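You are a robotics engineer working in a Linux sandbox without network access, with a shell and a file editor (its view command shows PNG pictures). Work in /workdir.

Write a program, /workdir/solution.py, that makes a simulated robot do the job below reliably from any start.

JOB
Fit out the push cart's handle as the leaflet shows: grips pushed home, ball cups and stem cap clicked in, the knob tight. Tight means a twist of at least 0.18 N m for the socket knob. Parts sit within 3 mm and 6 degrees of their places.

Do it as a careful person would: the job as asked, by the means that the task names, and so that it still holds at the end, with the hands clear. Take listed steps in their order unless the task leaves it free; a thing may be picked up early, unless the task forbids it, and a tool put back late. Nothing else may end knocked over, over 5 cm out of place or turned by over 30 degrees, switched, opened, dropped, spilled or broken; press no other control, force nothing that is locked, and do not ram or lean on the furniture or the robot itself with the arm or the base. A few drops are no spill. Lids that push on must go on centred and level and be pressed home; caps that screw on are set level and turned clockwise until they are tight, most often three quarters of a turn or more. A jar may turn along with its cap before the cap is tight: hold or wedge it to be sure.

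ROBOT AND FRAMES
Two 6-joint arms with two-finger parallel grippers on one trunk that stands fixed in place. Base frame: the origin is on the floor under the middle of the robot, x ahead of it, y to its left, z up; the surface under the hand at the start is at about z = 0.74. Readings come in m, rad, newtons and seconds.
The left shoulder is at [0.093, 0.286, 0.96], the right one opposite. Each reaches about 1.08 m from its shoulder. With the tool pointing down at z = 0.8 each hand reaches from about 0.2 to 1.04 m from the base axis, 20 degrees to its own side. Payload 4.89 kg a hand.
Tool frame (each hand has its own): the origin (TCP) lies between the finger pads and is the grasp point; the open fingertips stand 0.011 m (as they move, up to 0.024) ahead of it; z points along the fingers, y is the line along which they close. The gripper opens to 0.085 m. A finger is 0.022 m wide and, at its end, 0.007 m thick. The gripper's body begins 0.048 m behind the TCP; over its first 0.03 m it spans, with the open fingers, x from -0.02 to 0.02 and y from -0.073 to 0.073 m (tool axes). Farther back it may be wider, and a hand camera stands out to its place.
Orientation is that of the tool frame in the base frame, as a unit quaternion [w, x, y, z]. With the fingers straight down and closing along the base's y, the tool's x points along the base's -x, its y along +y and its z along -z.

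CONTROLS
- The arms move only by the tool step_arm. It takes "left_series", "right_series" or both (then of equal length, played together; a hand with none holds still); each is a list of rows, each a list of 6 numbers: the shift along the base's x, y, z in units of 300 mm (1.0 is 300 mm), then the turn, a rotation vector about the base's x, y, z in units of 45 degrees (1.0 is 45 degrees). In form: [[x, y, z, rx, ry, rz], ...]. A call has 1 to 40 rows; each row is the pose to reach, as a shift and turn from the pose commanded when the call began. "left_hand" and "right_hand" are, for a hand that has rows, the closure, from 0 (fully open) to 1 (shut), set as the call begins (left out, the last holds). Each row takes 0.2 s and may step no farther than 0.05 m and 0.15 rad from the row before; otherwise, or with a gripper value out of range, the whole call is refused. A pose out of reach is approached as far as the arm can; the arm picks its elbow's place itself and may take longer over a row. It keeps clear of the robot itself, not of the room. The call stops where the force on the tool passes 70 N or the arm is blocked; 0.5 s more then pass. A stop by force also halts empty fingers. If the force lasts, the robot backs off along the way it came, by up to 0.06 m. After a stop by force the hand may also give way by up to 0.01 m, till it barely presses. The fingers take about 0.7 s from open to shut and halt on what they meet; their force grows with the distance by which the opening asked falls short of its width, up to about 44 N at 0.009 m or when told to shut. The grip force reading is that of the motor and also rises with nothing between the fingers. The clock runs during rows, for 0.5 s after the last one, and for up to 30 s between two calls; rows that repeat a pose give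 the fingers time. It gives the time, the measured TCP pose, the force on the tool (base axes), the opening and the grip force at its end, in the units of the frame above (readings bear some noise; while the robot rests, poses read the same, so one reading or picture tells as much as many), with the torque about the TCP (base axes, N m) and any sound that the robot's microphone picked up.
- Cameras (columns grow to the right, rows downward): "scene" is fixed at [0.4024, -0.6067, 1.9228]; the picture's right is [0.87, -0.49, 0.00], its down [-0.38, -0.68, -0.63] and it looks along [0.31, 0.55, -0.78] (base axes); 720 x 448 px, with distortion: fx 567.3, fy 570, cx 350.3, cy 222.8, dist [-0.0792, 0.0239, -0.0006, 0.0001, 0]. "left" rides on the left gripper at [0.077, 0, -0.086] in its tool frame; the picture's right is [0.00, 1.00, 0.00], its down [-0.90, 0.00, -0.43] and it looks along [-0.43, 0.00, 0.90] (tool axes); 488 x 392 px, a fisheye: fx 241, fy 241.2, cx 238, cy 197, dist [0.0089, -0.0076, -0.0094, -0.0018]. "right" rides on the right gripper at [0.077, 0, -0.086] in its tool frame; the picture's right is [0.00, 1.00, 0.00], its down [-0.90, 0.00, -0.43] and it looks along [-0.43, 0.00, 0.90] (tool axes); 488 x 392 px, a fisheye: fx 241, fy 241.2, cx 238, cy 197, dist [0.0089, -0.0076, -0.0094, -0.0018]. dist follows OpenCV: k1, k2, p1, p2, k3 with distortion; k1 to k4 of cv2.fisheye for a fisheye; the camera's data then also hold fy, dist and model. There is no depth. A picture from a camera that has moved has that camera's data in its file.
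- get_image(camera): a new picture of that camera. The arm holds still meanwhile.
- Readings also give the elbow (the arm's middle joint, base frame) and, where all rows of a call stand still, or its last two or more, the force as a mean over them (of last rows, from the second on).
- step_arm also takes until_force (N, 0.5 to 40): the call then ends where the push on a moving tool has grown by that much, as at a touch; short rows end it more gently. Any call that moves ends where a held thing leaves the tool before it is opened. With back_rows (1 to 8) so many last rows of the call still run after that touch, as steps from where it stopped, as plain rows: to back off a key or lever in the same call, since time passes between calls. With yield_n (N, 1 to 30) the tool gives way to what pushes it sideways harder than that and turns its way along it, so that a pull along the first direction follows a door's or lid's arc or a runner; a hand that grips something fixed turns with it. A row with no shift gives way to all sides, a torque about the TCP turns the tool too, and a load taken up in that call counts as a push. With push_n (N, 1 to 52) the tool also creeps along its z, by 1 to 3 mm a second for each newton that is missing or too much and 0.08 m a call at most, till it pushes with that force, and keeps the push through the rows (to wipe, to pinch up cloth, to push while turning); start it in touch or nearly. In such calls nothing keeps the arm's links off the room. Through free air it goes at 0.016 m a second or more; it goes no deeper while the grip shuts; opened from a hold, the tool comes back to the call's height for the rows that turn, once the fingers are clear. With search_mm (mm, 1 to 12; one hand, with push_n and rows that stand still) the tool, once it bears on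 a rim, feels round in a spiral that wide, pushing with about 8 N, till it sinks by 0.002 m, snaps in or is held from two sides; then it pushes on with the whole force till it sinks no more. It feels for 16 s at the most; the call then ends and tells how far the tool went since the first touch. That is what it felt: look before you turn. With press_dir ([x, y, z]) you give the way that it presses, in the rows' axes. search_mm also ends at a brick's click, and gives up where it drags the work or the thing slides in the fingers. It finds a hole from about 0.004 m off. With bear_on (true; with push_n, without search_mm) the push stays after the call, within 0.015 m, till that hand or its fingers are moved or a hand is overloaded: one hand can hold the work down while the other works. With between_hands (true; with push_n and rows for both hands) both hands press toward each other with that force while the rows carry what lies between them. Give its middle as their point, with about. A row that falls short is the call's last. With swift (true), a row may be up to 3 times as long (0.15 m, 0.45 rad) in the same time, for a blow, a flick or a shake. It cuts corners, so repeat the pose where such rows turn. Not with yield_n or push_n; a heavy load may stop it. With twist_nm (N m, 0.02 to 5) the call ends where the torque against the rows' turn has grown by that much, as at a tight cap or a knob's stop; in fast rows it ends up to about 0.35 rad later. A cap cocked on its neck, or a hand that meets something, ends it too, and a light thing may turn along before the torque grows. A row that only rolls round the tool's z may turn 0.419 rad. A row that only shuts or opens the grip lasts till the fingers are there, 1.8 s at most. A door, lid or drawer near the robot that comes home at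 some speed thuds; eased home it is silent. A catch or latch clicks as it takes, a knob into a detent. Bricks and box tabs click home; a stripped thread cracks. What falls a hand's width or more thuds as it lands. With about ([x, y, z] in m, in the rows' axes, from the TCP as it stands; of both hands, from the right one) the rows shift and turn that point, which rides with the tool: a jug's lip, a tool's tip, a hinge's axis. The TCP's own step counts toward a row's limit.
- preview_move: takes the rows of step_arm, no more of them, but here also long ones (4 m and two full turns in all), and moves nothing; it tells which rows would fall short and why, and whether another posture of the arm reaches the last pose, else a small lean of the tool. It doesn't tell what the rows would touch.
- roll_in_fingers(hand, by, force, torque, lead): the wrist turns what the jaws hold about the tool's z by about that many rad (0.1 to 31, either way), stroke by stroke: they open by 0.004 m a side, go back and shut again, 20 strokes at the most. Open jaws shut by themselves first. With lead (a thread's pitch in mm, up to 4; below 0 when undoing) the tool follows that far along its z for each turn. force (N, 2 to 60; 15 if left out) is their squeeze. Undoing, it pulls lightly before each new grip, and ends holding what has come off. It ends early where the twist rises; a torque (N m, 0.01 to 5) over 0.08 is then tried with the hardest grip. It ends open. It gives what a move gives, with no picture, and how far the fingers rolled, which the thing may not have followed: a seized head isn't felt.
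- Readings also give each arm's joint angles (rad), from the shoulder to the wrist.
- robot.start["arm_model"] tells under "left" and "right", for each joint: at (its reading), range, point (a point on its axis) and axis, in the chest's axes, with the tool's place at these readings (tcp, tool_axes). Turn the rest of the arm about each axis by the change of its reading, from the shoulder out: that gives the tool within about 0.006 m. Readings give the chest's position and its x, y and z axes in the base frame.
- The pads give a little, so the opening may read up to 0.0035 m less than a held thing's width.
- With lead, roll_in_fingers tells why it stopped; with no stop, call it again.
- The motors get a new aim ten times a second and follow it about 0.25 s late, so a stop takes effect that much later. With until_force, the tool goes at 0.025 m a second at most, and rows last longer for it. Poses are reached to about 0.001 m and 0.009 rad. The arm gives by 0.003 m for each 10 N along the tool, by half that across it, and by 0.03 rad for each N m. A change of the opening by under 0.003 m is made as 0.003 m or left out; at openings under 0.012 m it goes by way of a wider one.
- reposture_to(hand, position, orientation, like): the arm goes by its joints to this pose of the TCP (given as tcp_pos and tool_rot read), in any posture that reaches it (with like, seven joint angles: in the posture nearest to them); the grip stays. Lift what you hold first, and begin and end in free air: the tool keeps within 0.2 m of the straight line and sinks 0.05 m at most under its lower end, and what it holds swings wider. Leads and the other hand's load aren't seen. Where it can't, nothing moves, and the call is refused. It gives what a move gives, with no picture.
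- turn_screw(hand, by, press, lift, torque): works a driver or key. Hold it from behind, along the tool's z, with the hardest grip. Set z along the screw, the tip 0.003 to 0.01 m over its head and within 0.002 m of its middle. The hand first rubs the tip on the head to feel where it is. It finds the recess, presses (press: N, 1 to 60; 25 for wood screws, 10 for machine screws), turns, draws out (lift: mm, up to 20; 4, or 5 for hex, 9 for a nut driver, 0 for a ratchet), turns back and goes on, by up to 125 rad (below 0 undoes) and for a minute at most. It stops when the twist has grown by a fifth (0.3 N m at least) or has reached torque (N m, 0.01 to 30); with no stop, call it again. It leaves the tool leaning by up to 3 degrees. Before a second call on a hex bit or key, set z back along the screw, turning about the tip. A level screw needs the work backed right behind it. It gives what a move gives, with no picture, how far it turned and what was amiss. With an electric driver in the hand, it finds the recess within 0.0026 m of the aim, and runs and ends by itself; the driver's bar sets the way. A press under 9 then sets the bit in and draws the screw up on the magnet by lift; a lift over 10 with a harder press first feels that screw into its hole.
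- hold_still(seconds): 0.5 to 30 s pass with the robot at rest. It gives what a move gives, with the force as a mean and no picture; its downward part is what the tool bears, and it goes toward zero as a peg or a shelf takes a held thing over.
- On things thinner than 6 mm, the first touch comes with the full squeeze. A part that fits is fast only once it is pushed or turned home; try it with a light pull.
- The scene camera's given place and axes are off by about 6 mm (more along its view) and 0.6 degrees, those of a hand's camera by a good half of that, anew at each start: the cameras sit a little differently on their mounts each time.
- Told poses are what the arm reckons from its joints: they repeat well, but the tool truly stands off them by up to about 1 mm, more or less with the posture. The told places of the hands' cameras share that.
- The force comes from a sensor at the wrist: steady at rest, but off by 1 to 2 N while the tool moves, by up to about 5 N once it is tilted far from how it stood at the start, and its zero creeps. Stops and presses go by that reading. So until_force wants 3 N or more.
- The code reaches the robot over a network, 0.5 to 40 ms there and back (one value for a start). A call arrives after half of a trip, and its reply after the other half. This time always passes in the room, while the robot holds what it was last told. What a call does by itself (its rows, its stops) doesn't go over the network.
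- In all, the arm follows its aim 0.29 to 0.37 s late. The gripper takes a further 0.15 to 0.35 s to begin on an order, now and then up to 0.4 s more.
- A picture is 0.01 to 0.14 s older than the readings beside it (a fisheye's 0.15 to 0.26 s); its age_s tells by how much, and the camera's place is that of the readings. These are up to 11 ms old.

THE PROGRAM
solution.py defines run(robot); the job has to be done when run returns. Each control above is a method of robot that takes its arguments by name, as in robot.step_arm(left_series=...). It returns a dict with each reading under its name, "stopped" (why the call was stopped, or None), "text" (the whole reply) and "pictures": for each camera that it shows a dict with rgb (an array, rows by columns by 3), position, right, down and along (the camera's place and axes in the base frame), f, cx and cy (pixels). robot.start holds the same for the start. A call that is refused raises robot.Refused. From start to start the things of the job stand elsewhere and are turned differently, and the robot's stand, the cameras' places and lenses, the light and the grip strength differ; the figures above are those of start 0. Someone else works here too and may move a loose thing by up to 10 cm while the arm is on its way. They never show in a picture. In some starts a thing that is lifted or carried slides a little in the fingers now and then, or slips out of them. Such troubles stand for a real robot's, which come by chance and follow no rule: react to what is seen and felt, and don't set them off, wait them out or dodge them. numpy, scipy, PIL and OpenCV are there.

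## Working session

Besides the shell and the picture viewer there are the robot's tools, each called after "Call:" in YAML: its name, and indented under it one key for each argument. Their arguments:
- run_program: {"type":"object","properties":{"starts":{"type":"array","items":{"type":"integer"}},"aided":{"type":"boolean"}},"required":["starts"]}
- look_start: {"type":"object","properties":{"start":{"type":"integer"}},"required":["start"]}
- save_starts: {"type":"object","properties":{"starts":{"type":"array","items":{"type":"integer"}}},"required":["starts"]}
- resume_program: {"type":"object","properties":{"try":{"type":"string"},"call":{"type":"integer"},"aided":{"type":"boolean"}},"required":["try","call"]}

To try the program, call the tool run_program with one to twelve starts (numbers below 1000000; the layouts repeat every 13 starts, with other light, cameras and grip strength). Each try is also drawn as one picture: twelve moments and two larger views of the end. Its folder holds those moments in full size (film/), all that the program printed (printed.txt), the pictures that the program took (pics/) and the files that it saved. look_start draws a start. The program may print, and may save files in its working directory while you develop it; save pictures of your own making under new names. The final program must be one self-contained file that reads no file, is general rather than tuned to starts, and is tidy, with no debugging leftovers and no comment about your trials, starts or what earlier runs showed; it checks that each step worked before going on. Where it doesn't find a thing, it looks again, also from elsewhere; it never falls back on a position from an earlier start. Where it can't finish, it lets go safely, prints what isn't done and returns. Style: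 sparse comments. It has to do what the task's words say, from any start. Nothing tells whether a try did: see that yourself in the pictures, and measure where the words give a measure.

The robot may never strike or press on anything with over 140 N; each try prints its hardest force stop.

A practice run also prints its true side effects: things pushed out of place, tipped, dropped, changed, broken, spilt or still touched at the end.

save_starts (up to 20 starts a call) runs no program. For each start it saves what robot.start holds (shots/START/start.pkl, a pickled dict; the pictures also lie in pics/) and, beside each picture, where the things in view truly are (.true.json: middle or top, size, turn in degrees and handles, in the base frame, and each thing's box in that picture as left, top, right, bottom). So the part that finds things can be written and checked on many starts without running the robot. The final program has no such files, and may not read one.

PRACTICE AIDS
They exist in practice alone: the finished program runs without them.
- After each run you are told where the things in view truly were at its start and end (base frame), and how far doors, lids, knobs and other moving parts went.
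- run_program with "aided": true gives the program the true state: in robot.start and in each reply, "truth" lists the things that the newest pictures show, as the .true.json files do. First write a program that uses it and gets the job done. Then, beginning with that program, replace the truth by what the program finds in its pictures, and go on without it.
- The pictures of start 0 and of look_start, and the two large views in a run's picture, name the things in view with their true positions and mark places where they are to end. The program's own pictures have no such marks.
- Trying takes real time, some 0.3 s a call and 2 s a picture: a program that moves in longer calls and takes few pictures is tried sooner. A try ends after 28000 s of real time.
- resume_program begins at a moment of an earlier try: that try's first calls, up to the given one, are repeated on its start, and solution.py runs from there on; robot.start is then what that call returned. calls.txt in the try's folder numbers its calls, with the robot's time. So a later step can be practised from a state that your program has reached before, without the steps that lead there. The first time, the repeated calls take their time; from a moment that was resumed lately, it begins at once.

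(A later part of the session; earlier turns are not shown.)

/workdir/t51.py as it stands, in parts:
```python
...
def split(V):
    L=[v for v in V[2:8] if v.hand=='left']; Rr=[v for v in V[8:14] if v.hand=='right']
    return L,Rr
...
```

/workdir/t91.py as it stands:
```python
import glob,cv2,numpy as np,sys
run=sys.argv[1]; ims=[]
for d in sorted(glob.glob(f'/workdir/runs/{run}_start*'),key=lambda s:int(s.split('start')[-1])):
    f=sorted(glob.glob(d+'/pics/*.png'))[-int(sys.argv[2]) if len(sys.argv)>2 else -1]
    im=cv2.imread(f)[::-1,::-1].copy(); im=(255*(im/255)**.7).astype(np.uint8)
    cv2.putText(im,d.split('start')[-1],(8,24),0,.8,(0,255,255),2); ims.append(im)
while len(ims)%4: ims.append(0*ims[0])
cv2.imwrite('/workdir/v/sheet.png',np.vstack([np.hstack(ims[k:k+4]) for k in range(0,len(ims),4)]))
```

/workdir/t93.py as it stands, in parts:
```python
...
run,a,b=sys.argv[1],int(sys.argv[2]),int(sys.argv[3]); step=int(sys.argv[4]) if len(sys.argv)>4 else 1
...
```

Call:
run_program:
  starts: [142,143,144,145,146,147,148,149,150,151,152,153]

```text
start 142: the program ran to its end; ended at 945 s after 469 calls; force stops 0; side effects: none; picture: runs/044_start142/film.png
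truly, at the start (base frame, m): foam grip middle [0.679, 0.166, 0.756], turned -111.0 degrees; foam grip middle [0.705, 0.0, 0.756], turned -80.0 degrees; golf ball middle [0.95, 0.485, 0.77], turned -94.0 degrees; golf ball middle [0.946, 0.427, 0.77], turned -94.0 degrees; golf ball middle [0.942, 0.369, 0.77], turned -94.0 degrees; golf tee middle [0.915, -0.084, 0.772], turned -81.0 degrees; golf tee middle [0.921, -0.119, 0.772], turned -81.0 degrees; golf tee middle [0.926, -0.155, 0.772], turned -81.0 degrees; score pencil middle [0.93, -0.19, 0.789], turned -81.0 degrees; club brush middle [0.907, -0.042, 0.793], turned -81.0 degrees; console lid middle [0.717, 0.46, 0.752], turned -90.0 degrees; drink holder middle [0.749, 0.322, 0.768], turned -86.0 degrees; umbrella socket middle [0.834, -0.244, 0.758], turned -99.0 degrees; umbrella tube middle [0.734, -0.269, 0.795], turned -121.0 degrees; stem cap middle [0.673, 0.325, 0.747], turned -77.0 degrees; ball cup middle [0.8, 0.543, 0.751], turned -57.0 degrees
truly, at the end (base frame, m): foam grip middle [0.753, 0.196, 0.791], turned 90.0 degrees; foam grip middle [0.753, -0.016, 0.791], turned -90.0 degrees; golf ball middle [0.809, 0.09, 0.817], turned -153.0 degrees; golf ball middle [0.809, 0.03, 0.817], turned 176.0 degrees; golf ball middle [0.809, 0.15, 0.817], turned -139.0 degrees; golf tee middle [0.87, 0.078, 0.795], turned -112.0 degrees; golf tee middle [0.87, 0.051, 0.795], turned 23.0 degrees; golf tee middle [0.87, 0.023, 0.795], turned 23.0 degrees; score pencil middle [0.869, -0.007, 0.812], turned -65.0 degrees; club brush middle [0.805, -0.006, 0.816], turned -126.0 degrees; console lid middle [0.866, 0.145, 0.795], turned 90.0 degrees; drink holder middle [0.855, 0.251, 0.77], turned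 -90.0 degrees; umbrella socket middle [0.855, -0.07, 0.808], turned -89.0 degrees; umbrella tube middle [0.855, -0.094, 0.857], turned -106.0 degrees; stem cap middle [0.755, 0.09, 0.817], turned -90.0 degrees; ball cup middle [0.809, 0.03, 0.791], turned -57.0 degrees
The handle is fitted out.

start 143: the program ran to its end; ended at 889 s after 448 calls; force stops 0; side effects: none; picture: runs/044_start143/film.png
truly, at the start (base frame, m): foam grip middle [0.72, 0.267, 0.756], turned -89.0 degrees; foam grip middle [0.665, 0.103, 0.756], turned -57.0 degrees; golf ball middle [0.942, 0.435, 0.77], turned -86.0 degrees; golf ball middle [0.946, 0.377, 0.77], turned -86.0 degrees; golf ball middle [0.95, 0.319, 0.77], turned -86.0 degrees; golf tee middle [0.938, -0.14, 0.772], turned -65.0 degrees; golf tee middle [0.954, -0.172, 0.772], turned -65.0 degrees; golf tee middle [0.969, -0.205, 0.772], turned -65.0 degrees; score pencil middle [0.982, -0.237, 0.789], turned -65.0 degrees; club brush middle [0.919, -0.102, 0.793], turned -65.0 degrees; console lid middle [0.772, 0.462, 0.752], turned -93.0 degrees; drink holder middle [0.67, 0.393, 0.768], turned -78.0 degrees; umbrella socket middle [0.838, -0.156, 0.758], turned -116.0 degrees; umbrella tube middle [0.746, -0.277, 0.795], turned -98.0 degrees; stem cap middle [0.658, 0.238, 0.747], turned -56.0 degrees; ball cup middle [0.908, 0.513, 0.751], turned -106.0 degrees
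truly, at the end (base frame, m): foam grip middle [0.753, 0.196, 0.791], turned -90.0 degrees; foam grip middle [0.753, -0.016, 0.791], turned 90.0 degrees; golf ball middle [0.809, 0.09, 0.817], turned -131.0 degrees; golf ball middle [0.809, 0.03, 0.817], turned -88.0 degrees; golf ball middle [0.809, 0.15, 0.817], turned -131.0 degrees; golf tee middle [0.869, 0.078, 0.795], turned -110.0 degrees; golf tee middle [0.869, 0.049, 0.795], turned 25.0 degrees; golf tee middle [0.868, 0.021, 0.795], turned 4.0 degrees; score pencil middle [0.869, -0.006, 0.812], turned -54.0 degrees; club brush middle [0.805, -0.007, 0.816], turned 10.0 degrees; console lid middle [0.867, 0.144, 0.795], turned 90.0 degrees; drink holder middle [0.855, 0.251, 0.77], turned -90.0 degrees; umbrella socket middle [0.855, -0.07, 0.808], turned -90.0 degrees; umbrella tube middle [0.855, -0.094, 0.857], turned -82.0 degrees; stem cap middle [0.755, 0.09, 0.817], turned -70.0 degrees; ball cup middle [0.809, 0.03, 0.791], turned -136.0 degrees
The handle is fitted out.

start 144: the program ran to its end; ended at 904 s after 454 calls; force stops 0; side effects: none; picture: runs/044_start144/film.png
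truly, at the start (base frame, m): foam grip middle [0.685, 0.16, 0.756], turned -99.0 degrees; foam grip middle [0.664, -0.038, 0.756], turned -60.0 degrees; golf ball middle [0.92, 0.521, 0.77], turned -89.0 degrees; golf ball middle [0.921, 0.463, 0.77], turned -89.0 degrees; golf ball middle [0.922, 0.405, 0.77], turned -89.0 degrees; golf tee middle [0.969, -0.256, 0.772], turned -114.0 degrees; score pencil middle [0.939, -0.321, 0.789], turned -114.0 degrees; club brush middle [1.0, -0.184, 0.793], turned -114.0 degrees; console lid middle [0.772, 0.395, 0.752], turned -89.0 degrees; drink holder middle [0.657, 0.427, 0.768], turned -89.0 degrees; umbrella socket middle [0.86, -0.166, 0.758], turned -111.0 degrees; umbrella tube middle [0.774, -0.138, 0.795], turned -87.0 degrees; stem cap middle [0.657, 0.261, 0.747], turned -83.0 degrees; ball cup middle [0.77, 0.492, 0.751], turned -54.0 degrees; ball cup middle [0.842, 0.43, 0.751], turned -85.0 degrees; ball cup middle [0.826, 0.24, 0.751], turned -126.0 degrees
truly, at the end (base frame, m): foam grip middle [0.753, 0.196, 0.791], turned 90.0 degrees; foam grip middle [0.753, -0.016, 0.791], turned 90.0 degrees; golf ball middle [0.809, 0.09, 0.817], turned -133.0 degrees; golf ball middle [0.809, 0.03, 0.817], turned -178.0 degrees; golf ball middle [0.809, 0.15, 0.817], turned -149.0 degrees; golf tee middle [0.87, 0.078, 0.795], turned -114.0 degrees; golf tee middle [0.87, 0.051, 0.795], turned -70.0 degrees; golf tee middle [0.869, 0.023, 0.795], turned 20.0 degrees; score pencil middle [0.869, -0.006, 0.812], turned -99.0 degrees; club brush middle [0.805, -0.006, 0.816], turned -39.0 degrees; console lid middle [0.866, 0.145, 0.795], turned 90.0 degrees; drink holder middle [0.855, 0.251, 0.77],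 turned -90.0 degrees; umbrella socket middle [0.855, -0.071, 0.808], turned -90.0 degrees; umbrella tube middle [0.855, -0.094, 0.857], turned -88.0 degrees; stem cap middle [0.755, 0.09, 0.817], turned -95.0 degrees; ball cup middle [0.809, 0.03, 0.791], turned -85.0 degrees
The handle is fitted out.

start 145: the program ran to its end; ended at 915 s after 460 calls; force stops 0; side effects: none; picture: runs/044_start145/film.png
truly, at the start (base frame, m): foam grip middle [0.659, 0.149, 0.756], turned -90.0 degrees; foam grip middle [0.701, -0.045, 0.756], turned -68.0 degrees; golf ball middle [1.005, 0.506, 0.77], turned -124.0 degrees; golf ball middle [0.972, 0.459, 0.77], turned -124.0 degrees; golf ball middle [0.939, 0.411, 0.77], turned -124.0 degrees; golf tee middle [0.913, -0.153, 0.772], turned -87.0 degrees; golf tee middle [0.915, -0.189, 0.772], turned -87.0 degrees; golf tee middle [0.916, -0.225, 0.772], turned -87.0 degrees; score pencil middle [0.917, -0.261, 0.789], turned -87.0 degrees; club brush middle [0.909, -0.111, 0.793], turned -87.0 degrees; console lid middle [0.709, 0.476, 0.752], turned -74.0 degrees; drink holder middle [0.756, 0.323, 0.768], turned -65.0 degrees; umbrella socket middle [0.824, -0.211, 0.758], turned -75.0 degrees; umbrella tube middle [0.734, -0.228, 0.795], turned -70.0 degrees; stem cap middle [0.718, 0.22, 0.747], turned -65.0 degrees; ball cup middle [0.803, 0.51, 0.751], turned -120.0 degrees
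truly, at the end (base frame, m): foam grip middle [0.753, 0.196, 0.791], turned 90.0 degrees; foam grip middle [0.753, -0.016, 0.791], turned 90.0 degrees; golf ball middle [0.809, 0.09, 0.817], turned -154.0 degrees; golf ball middle [0.809, 0.03, 0.817], turned 176.0 degrees; golf ball middle [0.809, 0.15, 0.817], turned 176.0 degrees; golf tee middle [0.869, 0.077, 0.795], turned -101.0 degrees; golf tee middle [0.87, 0.051, 0.795], turned 17.0 degrees; golf tee middle [0.87, 0.023, 0.795], turned 17.0 degrees; score pencil middle [0.869, -0.007, 0.812], turned -54.0 degrees; club brush middle [0.805, -0.006, 0.816], turned -26.0 degrees; console lid middle [0.866, 0.145, 0.795], turned 90.0 degrees; drink holder middle [0.855, 0.251, 0.77], turned -90.0 degrees; umbrella socket middle [0.855, -0.071, 0.808], turned -89.0 degrees; umbrella tube middle [0.855, -0.094, 0.857], turned -55.0 degrees; stem cap middle [0.755, 0.09, 0.817], turned -82.0 degrees; ball cup middle [0.809, 0.03, 0.791], turned -149.0 degrees
The handle is fitted out.

start 146: the program ran to its end; ended at 976 s after 472 calls; force stops 0; side effects: none; picture: runs/044_start146/film.png
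truly, at the start (base frame, m): foam grip middle [0.669, 0.115, 0.756], turned -87.0 degrees; foam grip middle [0.646, -0.015, 0.756], turned -102.0 degrees; golf ball middle [0.99, 0.457, 0.77], turned -63.0 degrees; golf ball middle [1.016, 0.405, 0.77], turned -63.0 degrees; golf ball middle [1.043, 0.354, 0.77], turned -63.0 degrees; golf tee middle [0.919, -0.135, 0.772], turned -96.0 degrees; golf tee middle [0.916, -0.17, 0.772], turned -96.0 degrees; golf tee middle [0.912, -0.206, 0.772], turned -96.0 degrees; score pencil middle [0.907, -0.241, 0.789], turned -96.0 degrees; club brush middle [0.922, -0.092, 0.793], turned -96.0 degrees; console lid middle [0.778, 0.43, 0.752], turned -89.0 degrees; drink holder middle [0.671, 0.421, 0.768], turned -105.0 degrees; umbrella socket middle [0.75, -0.198, 0.758], turned -109.0 degrees; umbrella tube middle [0.637, -0.245, 0.795], turned -93.0 degrees; stem cap middle [0.667, 0.202, 0.747], turned -99.0 degrees; ball cup middle [0.854, 0.522, 0.751], turned -105.0 degrees
truly, at the end (base frame, m): foam grip middle [0.753, 0.196, 0.791], turned 90.0 degrees; foam grip middle [0.753, -0.016, 0.791], turned -90.0 degrees; golf ball middle [0.809, 0.09, 0.817], turned -47.0 degrees; golf ball middle [0.809, 0.03, 0.817], turned -78.0 degrees; golf ball middle [0.809, 0.15, 0.817], turned -107.0 degrees; golf tee middle [0.87, 0.077, 0.795], turned -111.0 degrees; golf tee middle [0.869, 0.049, 0.795], turned -66.0 degrees; golf tee middle [0.87, 0.023, 0.795], turned 23.0 degrees; score pencil middle [0.869, -0.006, 0.812], turned -82.0 degrees; club brush middle [0.805, -0.006, 0.816], turned -36.0 degrees; console lid middle [0.866, 0.145, 0.795], turned 89.0 degrees; drink holder middle [0.855, 0.251, 0.77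], turned -90.0 degrees; umbrella socket middle [0.855, -0.071, 0.808], turned -91.0 degrees; umbrella tube middle [0.855, -0.094, 0.857], turned -78.0 degrees; stem cap middle [0.755, 0.09, 0.817], turned -84.0 degrees; ball cup middle [0.809, 0.03, 0.791], turned -150.0 degrees
The handle is fitted out.

start 147: the program ran to its end; ended at 923 s after 456 calls; force stops 0; side effects: none; picture: runs/044_start147/film.png
truly, at the start (base frame, m): foam grip middle [0.69, 0.152, 0.756], turned -102.0 degrees; foam grip middle [0.678, 0.016, 0.756], turned -70.0 degrees; golf ball middle [0.964, 0.406, 0.77], turned -93.0 degrees; golf ball middle [0.961, 0.348, 0.77], turned -93.0 degrees; golf ball middle [0.957, 0.29, 0.77], turned -93.0 degrees; golf tee middle [0.93, -0.172, 0.772], turned -104.0 degrees; golf tee middle [0.921, -0.207, 0.772], turned -104.0 degrees; golf tee middle [0.913, -0.242, 0.772], turned -104.0 degrees; score pencil middle [0.903, -0.276, 0.789], turned -104.0 degrees; club brush middle [0.938, -0.13, 0.793], turned -104.0 degrees; console lid middle [0.775, 0.419, 0.752], turned -92.0 degrees; drink holder middle [0.68, 0.426, 0.768], turned -92.0 degrees; umbrella socket middle [0.805, -0.16, 0.758], turned -80.0 degrees; umbrella tube middle [0.75, -0.261, 0.795], turned -61.0 degrees; stem cap middle [0.735, 0.309, 0.747], turned -73.0 degrees; ball cup middle [0.759, 0.532, 0.751], turned -92.0 degrees
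truly, at the end (base frame, m): foam grip middle [0.753, -0.016, 0.791], turned -90.0 degrees; foam grip middle [0.753, 0.196, 0.791], turned -90.0 degrees; golf ball middle [0.809, 0.09, 0.817], turned -153.0 degrees; golf ball middle [0.809, 0.03, 0.817], turned 177.0 degrees; golf ball middle [0.809, 0.15, 0.817], turned -139.0 degrees; golf tee middle [0.869, 0.078, 0.795], turned -104.0 degrees; golf tee middle [0.869, 0.049, 0.795], turned -74.0 degrees; golf tee middle [0.869, 0.022, 0.795], turned -87.0 degrees; score pencil middle [0.869, -0.007, 0.812], turned -99.0 degrees; club brush middle [0.805, -0.007, 0.816], turned -29.0 degrees; console lid middle [0.866, 0.144, 0.795], turned 89.0 degrees; drink holder middle [0.855, 0.251, 0.77], turned -90.0 degrees; umbrella socket middle [0.855, -0.071, 0.808], turned -89.0 degrees; umbrella tube middle [0.855, -0.095, 0.857], turned -45.0 degrees; stem cap middle [0.755, 0.09, 0.817], turned -103.0 degrees; ball cup middle [0.809, 0.03, 0.791], turned -121.0 degrees
The handle is fitted out.

start 148: the program ran to its end; ended at 863 s after 441 calls; force stops 0; side effects: none; picture: runs/044_start148/film.png
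truly, at the start (base frame, m): foam grip middle [0.79, 0.268, 0.756], turned -81.0 degrees; foam grip middle [0.663, 0.036, 0.756], turned -119.0 degrees; golf ball middle [0.915, 0.417, 0.77], turned -90.0 degrees; golf ball middle [0.915, 0.359, 0.77], turned -90.0 degrees; golf ball middle [0.915, 0.301, 0.77], turned -90.0 degrees; golf tee middle [0.988, -0.104, 0.772], turned -118.0 degrees; golf tee middle [0.971, -0.136, 0.772], turned -118.0 degrees; golf tee middle [0.954, -0.167, 0.772], turned -118.0 degrees; score pencil middle [0.936, -0.198, 0.789], turned -118.0 degrees; club brush middle [1.007, -0.066, 0.793], turned -118.0 degrees; console lid middle [0.773, 0.442, 0.752], turned -99.0 degrees; drink holder middle [0.677, 0.441, 0.768], turned -104.0 degrees; umbrella socket middle [0.848, -0.191, 0.758], turned -73.0 degrees; umbrella tube middle [0.7, -0.279, 0.795], turned -84.0 degrees; stem cap middle [0.705, 0.303, 0.747], turned -123.0 degrees; ball cup middle [0.87, 0.492, 0.751], turned -61.0 degrees
truly, at the end (base frame, m): foam grip middle [0.753, 0.196, 0.791], turned -90.0 degrees; foam grip middle [0.753, -0.016, 0.791], turned -90.0 degrees; golf ball middle [0.809, 0.09, 0.817], turned -135.0 degrees; golf ball middle [0.809, 0.03, 0.817], turned 180.0 degrees; golf ball middle [0.809, 0.15, 0.817], turned -135.0 degrees; golf tee middle [0.87, 0.078, 0.795], turned -120.0 degrees; golf tee middle [0.869, 0.05, 0.795], turned -74.0 degrees; golf tee middle [0.868, 0.022, 0.795], turned -87.0 degrees; score pencil middle [0.869, -0.007, 0.812], turned -96.0 degrees; club brush middle [0.805, -0.006, 0.816], turned -58.0 degrees; console lid middle [0.866, 0.145, 0.795], turned 90.0 degrees; drink holder middle [0.855, 0.251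, 0.77], turned -90.0 degrees; umbrella socket middle [0.855, -0.071, 0.808], turned -89.0 degrees; umbrella tube middle [0.856, -0.094, 0.857], turned -69.0 degrees; stem cap middle [0.755, 0.09, 0.817], turned -139.0 degrees; ball cup middle [0.809, 0.03, 0.791], turned -91.0 degrees
The handle is fitted out.

start 149: the program ran to its end; ended at 946 s after 463 calls; force stops 0; side effects: none; picture: runs/044_start149/film.png
truly, at the start (base frame, m): foam grip middle [0.68, 0.146, 0.756], turned -105.0 degrees; foam grip middle [0.686, -0.011, 0.756], turned -103.0 degrees; golf ball middle [0.934, 0.48, 0.77], turned -70.0 degrees; golf ball middle [0.953, 0.425, 0.77], turned -70.0 degrees; golf ball middle [0.973, 0.37, 0.77], turned -70.0 degrees; golf tee middle [0.938, -0.192, 0.772], turned -97.0 degrees; golf tee middle [0.934, -0.228, 0.772], turned -97.0 degrees; golf tee middle [0.929, -0.264, 0.772], turned -97.0 degrees; score pencil middle [0.924, -0.299, 0.789], turned -97.0 degrees; club brush middle [0.942, -0.15, 0.793], turned -97.0 degrees; console lid middle [0.774, 0.444, 0.752], turned -101.0 degrees; drink holder middle [0.671, 0.444, 0.768], turned -89.0 degrees; umbrella socket middle [0.861, -0.228, 0.758], turned -90.0 degrees; umbrella tube middle [0.746, -0.197, 0.795], turned -127.0 degrees; stem cap middle [0.707, 0.24, 0.747], turned -91.0 degrees; ball cup middle [0.854, 0.509, 0.751], turned -106.0 degrees
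truly, at the end (base frame, m): foam grip middle [0.753, 0.196, 0.791], turned 90.0 degrees; foam grip middle [0.753, -0.016, 0.791], turned -90.0 degrees; golf ball middle [0.809, 0.09, 0.817], turned -55.0 degrees; golf ball middle [0.809, 0.03, 0.817], turned -86.0 degrees; golf ball middle [0.809, 0.15, 0.817], turned -118.0 degrees; golf tee middle [0.869, 0.078, 0.795], turned -96.0 degrees; golf tee middle [0.87, 0.051, 0.795], turned -67.0 degrees; golf tee middle [0.869, 0.023, 0.795], turned 22.0 degrees; score pencil middle [0.869, -0.006, 0.812], turned -83.0 degrees; club brush middle [0.805, -0.006, 0.816], turned -21.0 degrees; console lid middle [0.866, 0.145, 0.795], turned 90.0 degrees; drink holder middle [0.855, 0.251, 0.77], turned -90.0 degrees; umbrella socket middle [0.855, -0.071, 0.808], turned -89.0 degrees; umbrella tube middle [0.855, -0.094, 0.857], turned -112.0 degrees; stem cap middle [0.755, 0.09, 0.817], turned -106.0 degrees; ball cup middle [0.809, 0.03, 0.791], turned -136.0 degrees
The handle is fitted out.

start 150: the program ran to its end; ended at 928 s after 470 calls; force stops 0; side effects: none; picture: runs/044_start150/film.png
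truly, at the start (base frame, m): foam grip middle [0.64, 0.141, 0.756], turned -83.0 degrees; foam grip middle [0.695, -0.06, 0.756], turned -81.0 degrees; golf ball middle [0.932, 0.476, 0.77], turned -98.0 degrees; golf ball middle [0.923, 0.419, 0.77], turned -98.0 degrees; golf ball middle [0.914, 0.362, 0.77], turned -98.0 degrees; golf tee middle [0.932, -0.126, 0.772], turned -92.0 degrees; golf tee middle [0.931, -0.162, 0.772], turned -92.0 degrees; golf tee middle [0.929, -0.198, 0.772], turned -92.0 degrees; score pencil middle [0.927, -0.233, 0.789], turned -92.0 degrees; club brush middle [0.932, -0.084, 0.793], turned -92.0 degrees; console lid middle [0.76, 0.489, 0.752], turned -84.0 degrees; drink holder middle [0.765, 0.34, 0.768], turned -84.0 degrees; umbrella socket middle [0.852, -0.15, 0.758], turned -93.0 degrees; umbrella tube middle [0.756, -0.159, 0.795], turned -87.0 degrees; stem cap middle [0.657, 0.267, 0.747], turned -75.0 degrees; ball cup middle [0.835, 0.502, 0.751], turned -98.0 degrees
truly, at the end (base frame, m): foam grip middle [0.753, 0.196, 0.791], turned 90.0 degrees; foam grip middle [0.753, -0.016, 0.791], turned -90.0 degrees; golf ball middle [0.809, 0.09, 0.817], turned -143.0 degrees; golf ball middle [0.809, 0.03, 0.817], turned 171.0 degrees; golf ball middle [0.809, 0.15, 0.817], turned -144.0 degrees; golf tee middle [0.869, 0.078, 0.795], turned -107.0 degrees; golf tee middle [0.869, 0.049, 0.795], turned -95.0 degrees; golf tee middle [0.87, 0.021, 0.795], turned 28.0 degrees; score pencil middle [0.869, -0.007, 0.812], turned -77.0 degrees; club brush middle [0.805, -0.007, 0.816], turned -14.0 degrees; console lid middle [0.866, 0.145, 0.795], turned 90.0 degrees; drink holder middle [0.855, 0.251, 0.77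], turned -90.0 degrees; umbrella socket middle [0.855, -0.071, 0.808], turned -90.0 degrees; umbrella tube middle [0.855, -0.094, 0.857], turned -87.0 degrees; stem cap middle [0.755, 0.09, 0.817], turned -90.0 degrees; ball cup middle [0.809, 0.03, 0.791], turned -128.0 degrees
The handle is fitted out.

start 151: the program ran to its end; ended at 994 s after 493 calls; force stops 0; side effects: none; picture: runs/044_start151/film.png
truly, at the start (base frame, m): foam grip middle [0.797, 0.275, 0.756], turned -74.0 degrees; foam grip middle [0.681, 0.034, 0.756], turned -69.0 degrees; golf ball middle [0.911, 0.479, 0.77], turned -87.0 degrees; golf ball middle [0.915, 0.421, 0.77], turned -87.0 degrees; golf ball middle [0.918, 0.363, 0.77], turned -87.0 degrees; golf tee middle [0.923, -0.163, 0.772], turned -82.0 degrees; golf tee middle [0.928, -0.199, 0.772], turned -82.0 degrees; golf tee middle [0.933, -0.234, 0.772], turned -82.0 degrees; score pencil middle [0.937, -0.269, 0.789], turned -82.0 degrees; club brush middle [0.915, -0.121, 0.793], turned -82.0 degrees; console lid middle [0.781, 0.416, 0.752], turned -92.0 degrees; drink holder middle [0.673, 0.413, 0.768], turned -97.0 degrees; umbrella socket middle [0.821, -0.229, 0.758], turned -66.0 degrees; umbrella tube middle [0.694, -0.245, 0.795], turned -75.0 degrees; stem cap middle [0.689, 0.193, 0.747], turned -64.0 degrees; ball cup middle [0.807, 0.507, 0.751], turned -98.0 degrees
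truly, at the end (base frame, m): foam grip middle [0.753, 0.196, 0.791], turned -90.0 degrees; foam grip middle [0.753, -0.016, 0.791], turned 90.0 degrees; golf ball middle [0.809, 0.09, 0.817], turned -147.0 degrees; golf ball middle [0.809, 0.03, 0.817], turned -177.0 degrees; golf ball middle [0.809, 0.15, 0.817], turned -132.0 degrees; golf tee middle [0.87, 0.078, 0.795], turned -112.0 degrees; golf tee middle [0.869, 0.051, 0.795], turned 22.0 degrees; golf tee middle [0.869, 0.023, 0.795], turned 23.0 degrees; score pencil middle [0.87, -0.007, 0.812], turned -66.0 degrees; club brush middle [0.805, -0.006, 0.816], turned -7.0 degrees; console lid middle [0.866, 0.145, 0.795], turned 90.0 degrees; drink holder middle [0.855, 0.251, 0.77], turned -90.0 degrees; umbrella socket middle [0.855, -0.071, 0.808], turned -90.0 degrees; umbrella tube middle [0.855, -0.093, 0.857], turned -60.0 degrees; stem cap middle [0.755, 0.09, 0.817], turned -60.0 degrees; ball cup middle [0.809, 0.03, 0.791], turned -126.0 degrees
The handle is fitted out.

start 152: the program ran to its end; ended at 1003 s after 486 calls; force stops 0; side effects: none; picture: runs/044_start152/film.png
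truly, at the start (base frame, m): foam grip middle [0.688, 0.171, 0.756], turned -97.0 degrees; foam grip middle [0.68, 0.021, 0.756], turned -64.0 degrees; golf ball middle [1.004, 0.427, 0.77], turned -127.0 degrees; golf ball middle [0.969, 0.38, 0.77], turned -127.0 degrees; golf ball middle [0.934, 0.334, 0.77], turned -127.0 degrees; golf tee middle [0.921, -0.202, 0.772], turned -87.0 degrees; golf tee middle [0.922, -0.238, 0.772], turned -87.0 degrees; golf tee middle [0.924, -0.274, 0.772], turned -87.0 degrees; score pencil middle [0.925, -0.309, 0.789], turned -87.0 degrees; club brush middle [0.917, -0.159, 0.793], turned -87.0 degrees; console lid middle [0.777, 0.407, 0.752], turned -100.0 degrees; drink holder middle [0.685, 0.402, 0.768], turned -90.0 degrees; umbrella socket middle [0.772, -0.133, 0.758], turned -73.0 degrees; umbrella tube middle [0.758, -0.295, 0.795], turned -112.0 degrees; stem cap middle [0.686, 0.304, 0.747], turned -60.0 degrees; ball cup middle [0.844, 0.507, 0.751], turned -83.0 degrees
truly, at the end (base frame, m): foam grip middle [0.753, -0.016, 0.791], turned -90.0 degrees; foam grip middle [0.753, 0.196, 0.791], turned -90.0 degrees; golf ball middle [0.809, 0.09, 0.817], turned -157.0 degrees; golf ball middle [0.809, 0.03, 0.817], turned 174.0 degrees; golf ball middle [0.809, 0.15, 0.817], turned -171.0 degrees; golf tee middle [0.87, 0.077, 0.795], turned -102.0 degrees; golf tee middle [0.869, 0.051, 0.795], turned 18.0 degrees; golf tee middle [0.869, 0.023, 0.795], turned 16.0 degrees; score pencil middle [0.869, -0.006, 0.812], turned -72.0 degrees; club brush middle [0.805, -0.007, 0.816], turned -14.0 degrees; console lid middle [0.866, 0.145, 0.795], turned 90.0 degrees; drink holder middle [0.855, 0.251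, 0.771], turned -90.0 degrees; umbrella socket middle [0.855, -0.07, 0.808], turned -89.0 degrees; umbrella tube middle [0.855, -0.094, 0.857], turned -97.0 degrees; stem cap middle [0.755, 0.09, 0.817], turned -120.0 degrees; ball cup middle [0.809, 0.03, 0.791], turned -142.0 degrees
The handle is fitted out.

start 153: the program ran to its end; ended at 988 s after 478 calls; force stops 0; side effects: none; picture: runs/044_start153/film.png
truly, at the start (base frame, m): foam grip middle [0.694, 0.141, 0.756], turned -95.0 degrees; foam grip middle [0.674, -0.051, 0.756], turned -84.0 degrees; golf ball middle [1.001, 0.413, 0.77], turned -86.0 degrees; golf ball middle [1.006, 0.355, 0.77], turned -86.0 degrees; golf ball middle [1.01, 0.297, 0.77], turned -86.0 degrees; golf tee middle [0.945, -0.194, 0.772], turned -85.0 degrees; golf tee middle [0.948, -0.23, 0.772], turned -85.0 degrees; golf tee middle [0.952, -0.266, 0.772], turned -85.0 degrees; score pencil middle [0.954, -0.301, 0.789], turned -84.0 degrees; club brush middle [0.94, -0.152, 0.793], turned -84.0 degrees; console lid middle [0.729, 0.459, 0.752], turned -121.0 degrees; drink holder middle [0.738, 0.32, 0.768], turned -88.0 degrees; umbrella socket middle [0.846, -0.273, 0.758], turned -63.0 degrees; umbrella tube middle [0.758, -0.144, 0.795], turned -57.0 degrees; stem cap middle [0.655, 0.323, 0.747], turned -86.0 degrees; ball cup middle [0.928, 0.469, 0.751], turned -129.0 degrees
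truly, at the end (base frame, m): foam grip middle [0.753, -0.016, 0.791], turned -90.0 degrees; foam grip middle [0.753, 0.196, 0.791], turned 90.0 degrees; golf ball middle [0.809, 0.09, 0.817], turned -55.0 degrees; golf ball middle [0.809, 0.03, 0.817], turned -86.0 degrees; golf ball middle [0.809, 0.15, 0.817], turned -131.0 degrees; golf tee middle [0.87, 0.078, 0.795], turned -100.0 degrees; golf tee middle [0.868, 0.049, 0.795], turned -69.0 degrees; golf tee middle [0.869, 0.023, 0.795], turned 6.0 degrees; score pencil middle [0.869, -0.007, 0.812], turned -69.0 degrees; club brush middle [0.805, -0.006, 0.816], turned -9.0 degrees; console lid middle [0.867, 0.144, 0.795], turned 90.0 degrees; drink holder middle [0.855, 0.251, 0.77], turned -90.0 degrees; umbrella socket middle [0.855, -0.071, 0.808], turned -90.0 degrees; umbrella tube middle [0.854, -0.094, 0.857], turned -57.0 degrees; stem cap middle [0.755, 0.09, 0.817], turned -101.0 degrees; ball cup middle [0.809, 0.03, 0.791], turned -159.0 degrees
The handle is fitted out.
```

```bash
cd /workdir && python3 t91.py 044 2 && cat t93.py; for s in 146 151 152 153; do echo "## $s"; awk '{d=$2-p; p=$2; if (d>9) print $1, $2, d}' runs/044_start$s/calls.txt | tr '\n' ';'; echo; ls runs/044_start$s/pics | grep -c png; done; ls runs/044_start148/pics | grep -c png
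```

```text
import sys,glob,json,cv2,numpy as np
run,a,b=sys.argv[1],int(sys.argv[2]),int(sys.argv[3]); step=int(sys.argv[4]) if len(sys.argv)>4 else 1
T={int(l.split()[0]):l.split()[1] for l in open(f'runs/{run}/calls.txt')}
fs=[f for f in sorted(glob.glob(f'runs/{run}/pics/*.png')) if a<=int(f.split('/')[-1][:3])<=b and 'scene' not in f][::step]
ims=[]
for f in fs:
    n=int(f.split('/')[-1][:3]); im=cv2.imread(f)[::-1,::-1]; im=(255*(im/255)**.7).astype(np.uint8); im=cv2.resize(im,(305,245),interpolation=cv2.INTER_AREA)
    p=json.load(open(f[:-3]+'json'))['position']
    cv2.putText(im,f"{n} {f.split('_')[-1][0]} {T.get(n)}s {p[0]:.2f} {p[1]:.2f} {p[2]:.2f}",(2,14),0,.45,(0,255,255),1); ims.append(im)
ims+=[ims[0]*0]*(-len(ims)%6)
cv2.imwrite('v/a.png',np.vstack([np.hstack(ims[i:i+6]) for i in range(0,len(ims),6)])); print(len(fs))
## 146
24 65.8 31.5;50 128.0 12.7;69 173.9 12.7;94 236.4 9.9;117 279.0 9.1;218 478.2 17.7;
85
## 151
24 65.7 31.5;50 119.6 12.7;71 168.9 12.7;155 330.4 9.1;213 447.0 10.7;234 500.7 11.8;
89
## 152
24 66.0 32.4;89 210.6 11.9;102 247.9 12.7;308 645.6 18.4;326 692.5 19.5;
87
## 153
24 66.9 32.5;50 126.6 12.8;58 147.6 11.6;95 225.7 12.7;321 654.3 18.5;
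82
74
```

View /workdir/v/sheet.png

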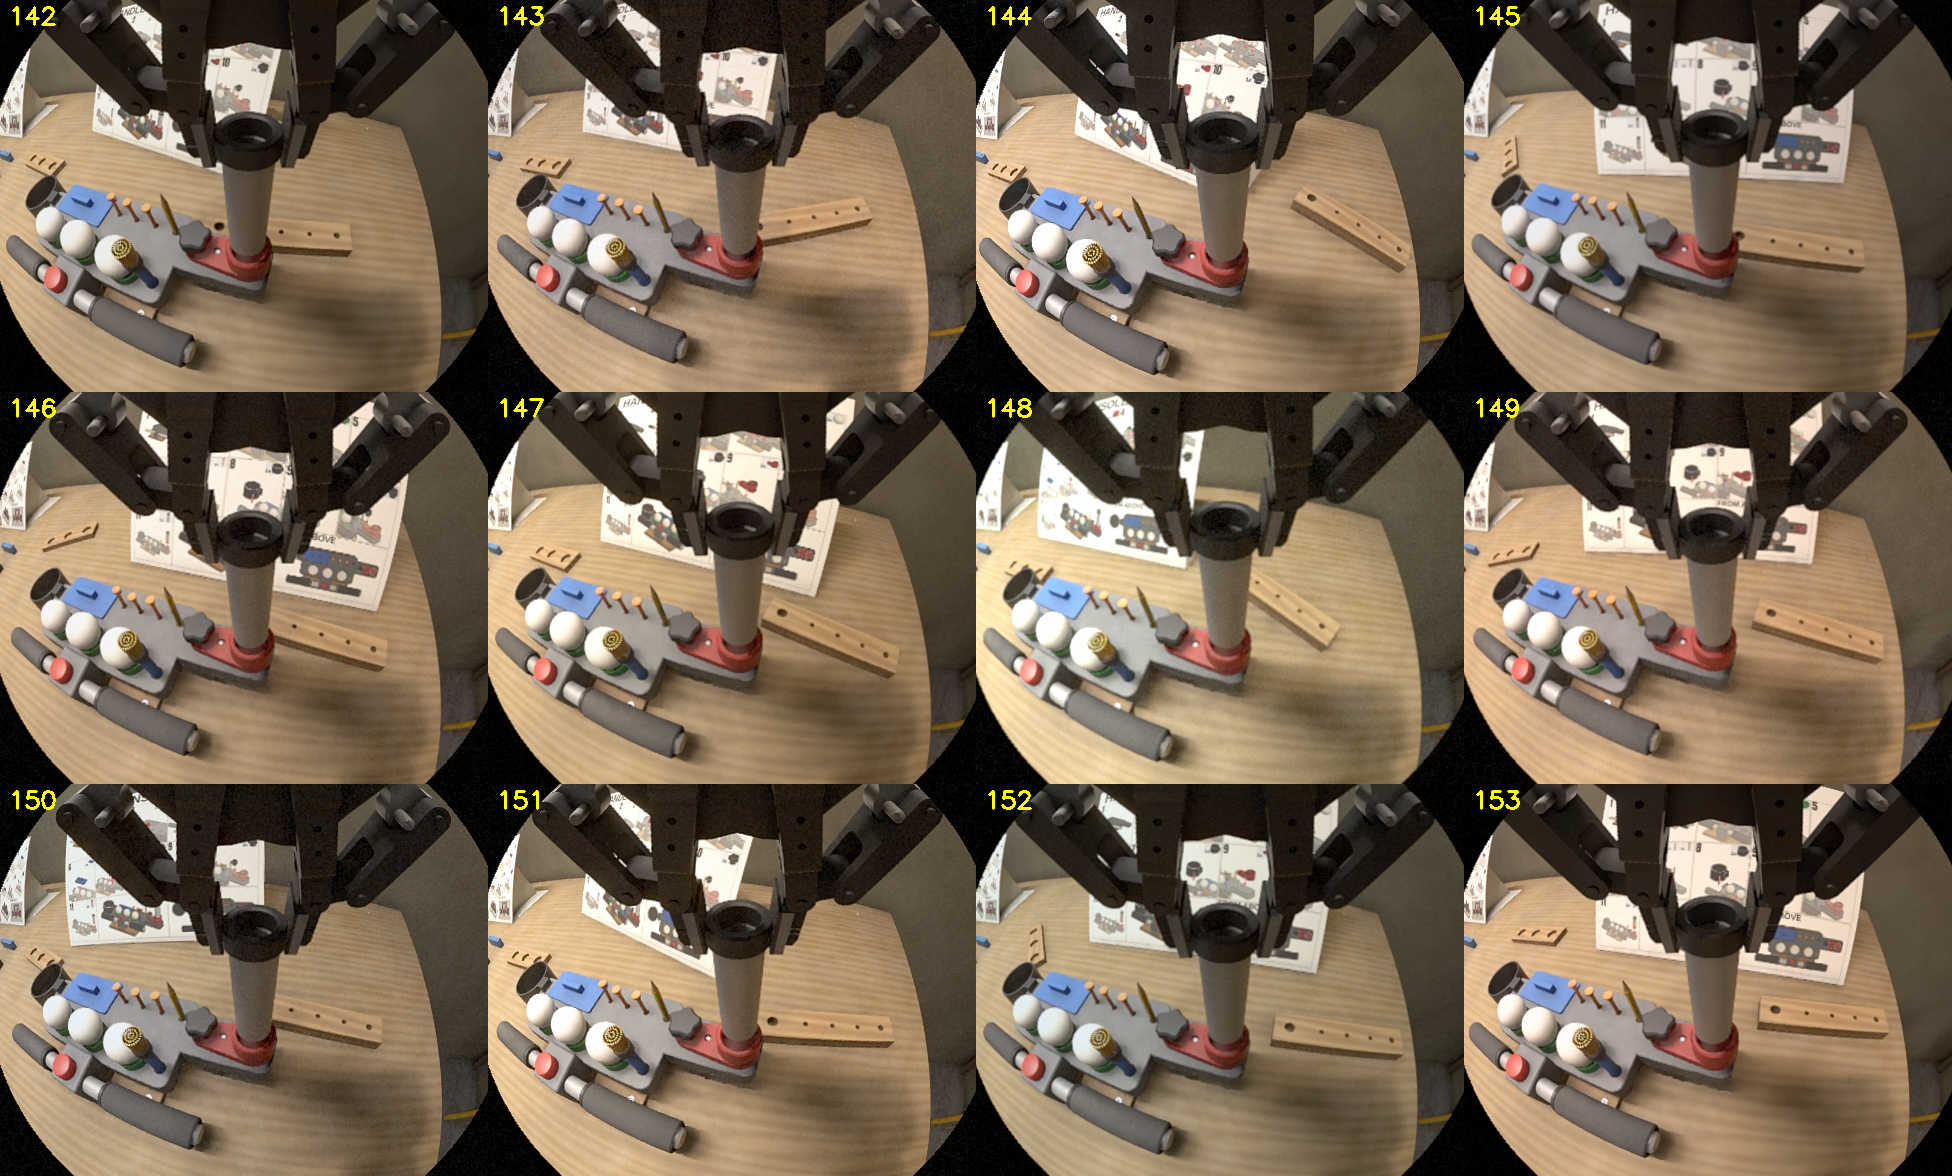

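```bash
cd /workdir && ls runs/044_start151/pics | grep png | tr '\n' ' ' | sed 's/.png//g; s/_left/l/g; s/_right/r/g'; echo; ls runs/044_start146/pics | grep png | tr '\n' ' '| sed 's/.png//g; s/_left/l/g; s/_right/r/g'; echo; python3 t93.py 044_start151 215 275 && cp v/a.png v/b.png && python3 t93.py 044_start146 220 275
```

```text
000l 000r 000_scene 002l 003r 006l 007r 009l 010r 013l 015l 018r 019l 021r 022l 025r 027r 031r 041r 050l 057l 070l 074r 083r 096r 099l 106l 115l 118l 126l 135l 137l 144l 155l 157l 164l 175l 177l 185l 190l 192l 200l 205l 208l 214l 222l 224l 231l 234l 236l 239l 242l 245l 247l 255l 257l 259l 262l 266l 268l 270l 277l 282l 285r 292r 300r 302r 308r 315r 317r 323r 332r 334r 340r 345r 347r 354r 360r 363l 370l 377l 380r 386r 392r 395r 401r 527r 533r 539r 
000l 000r 000_scene 002l 003r 006l 007r 009l 010r 013l 015l 018r 019l 021r 022l 025r 027r 033r 041r 050l 059l 071l 075r 082r 094r 097l 100l 103l 105l 109l 112l 114l 117l 125l 133l 136l 144l 151l 154l 160l 167l 169l 176l 184l 186l 193l 201l 203l 205l 207l 210l 217l 223l 225l 231l 237l 239l 247l 257l 260r 266r 274r 276r 282r 291r 293r 299r 306r 308r 314r 323r 325r 331r 338r 342l 348l 353l 356r 363r 370r 372r 378r 504r 511r 518r 
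16
10
```

View /workdir/v/b.png

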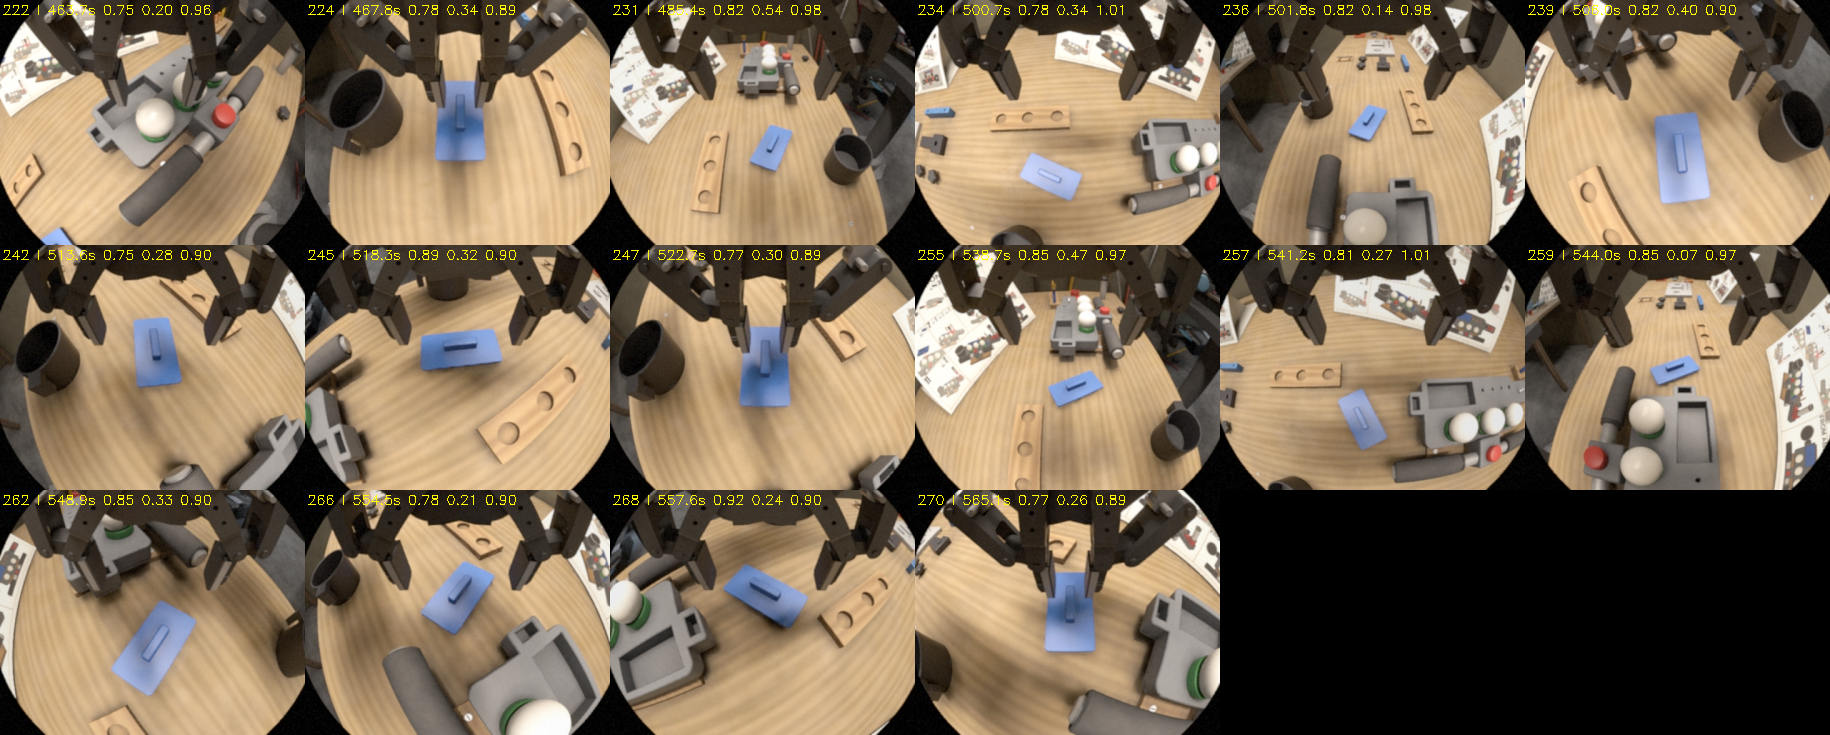

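View /workdir/v/a.png

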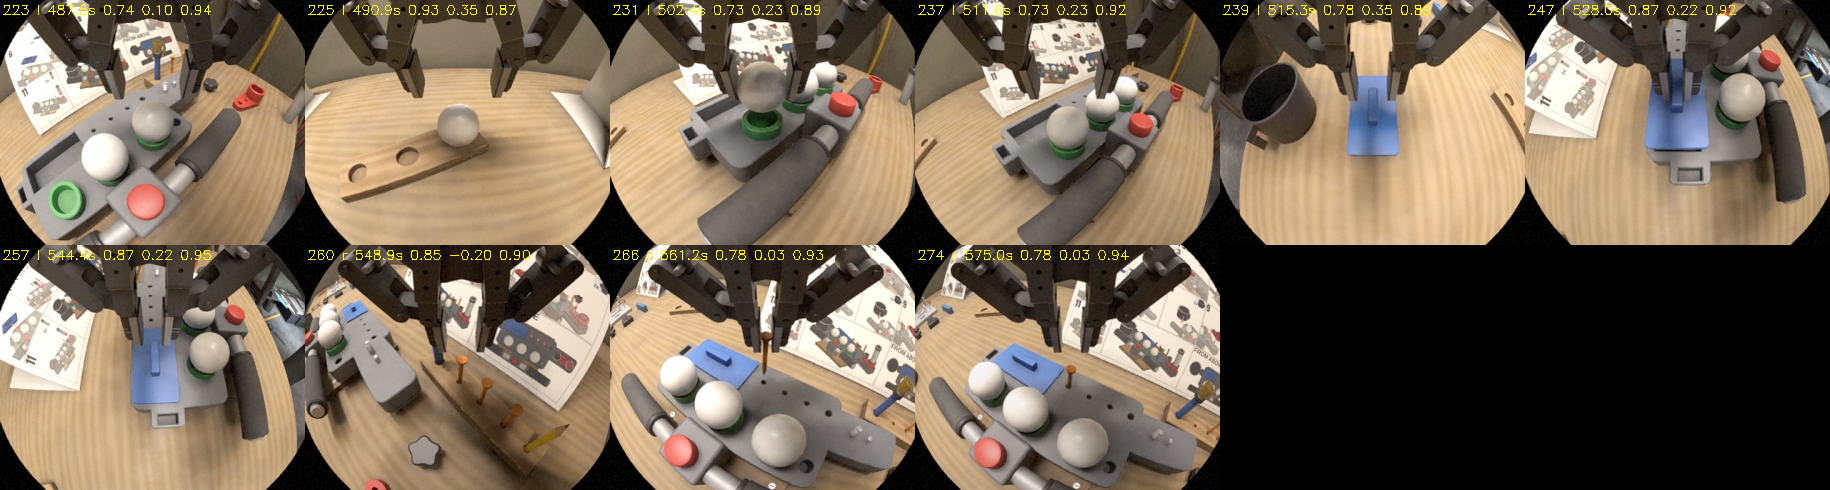

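```bash
cd /workdir && cat > t101.py <<'E'
import sys,glob
for d in sorted(glob.glob(f'runs/{sys.argv[1]}_start*')):
    n=[int(f.split('/')[-1][:3]) for f in sorted(glob.glob(d+'/pics/*.png'))]; n=[k for k in n if k>25]
    runs=[];cur=[n[0]]
    for a in n[1:]:
        if a-cur[-1]<=4: cur.append(a)
        else: runs.append(cur); cur=[a]
    print(d,len(n),[(r[0],r[-1],len(r)) for r in runs+[cur] if len(r)>2])
E
python3 t101.py 044; python3 t101.py 042; python3 t93.py 044_start146 97 125
```

```text
runs/044_start142 68 [(124, 145, 9)]
runs/044_start143 65 [(311, 331, 9)]
runs/044_start144 59 []
runs/044_start145 62 [(188, 198, 5)]
runs/044_start146 69 [(94, 117, 9), (201, 210, 5)]
runs/044_start147 62 [(181, 191, 5)]
runs/044_start148 58 []
runs/044_start149 67 [(260, 271, 5), (313, 329, 7)]
runs/044_start150 63 []
runs/044_start151 73 [(231, 247, 7), (255, 270, 7)]
runs/044_start152 71 [(91, 107, 6), (219, 229, 5)]
runs/044_start153 66 [(210, 219, 5)]
runs/042_start130 63 [(246, 258, 5), (273, 284, 5)]
runs/042_start131 65 [(277, 288, 5)]
runs/042_start132 66 [(185, 194, 5)]
runs/042_start133 63 [(189, 198, 5)]
runs/042_start134 62 [(184, 194, 5)]
runs/042_start135 58 []
runs/042_start136 65 [(27, 54, 9)]
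runs/042_start137 61 []
runs/042_start138 60 []
runs/042_start139 64 [(193, 202, 5)]
runs/042_start140 73 [(143, 162, 9), (225, 234, 5)]
runs/042_start141 73 [(27, 53, 9), (123, 138, 7)]
9
```

View /workdir/v/a.png

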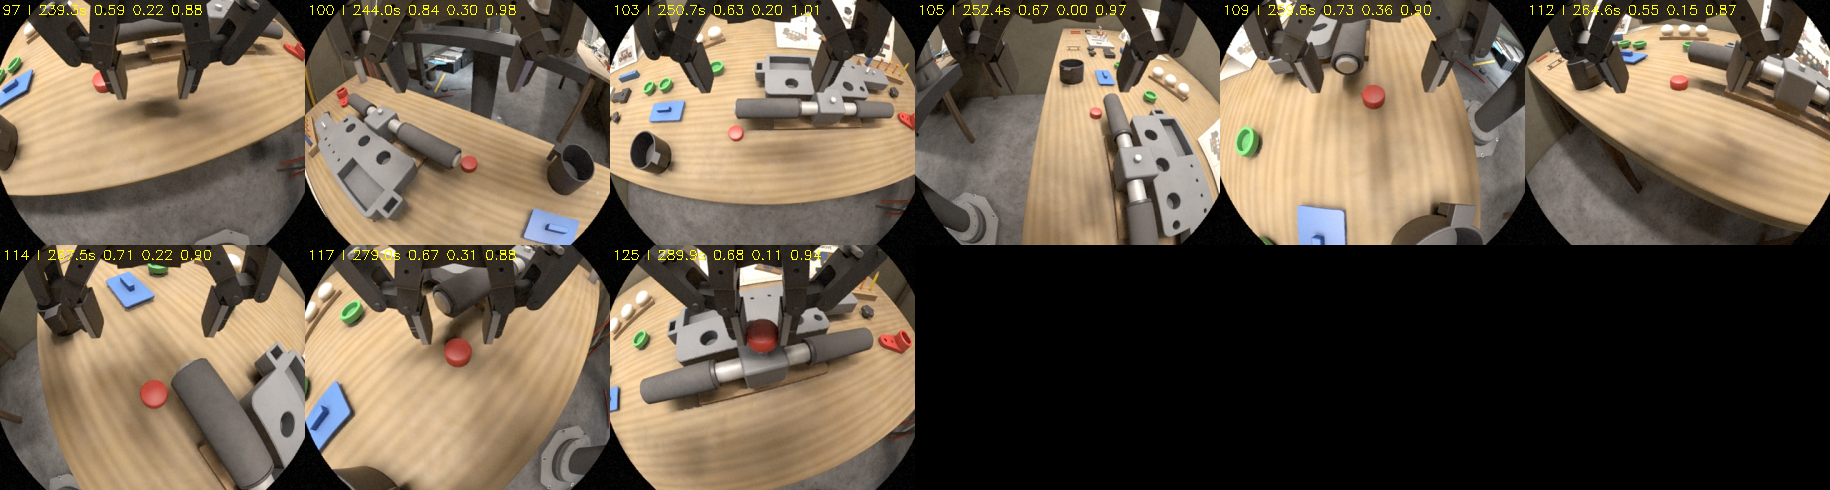

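```bash
cd /workdir && python3 t93.py 044_start149 300 337 && cp v/a.png v/b.png && python3 t93.py 044_start152 80 118 && python3 -c "
import cv2,numpy as np
cv2.imwrite('v/a.png',np.vstack([cv2.imread('v/b.png'),cv2.imread('v/a.png')]))"
```

```text
10
8
```

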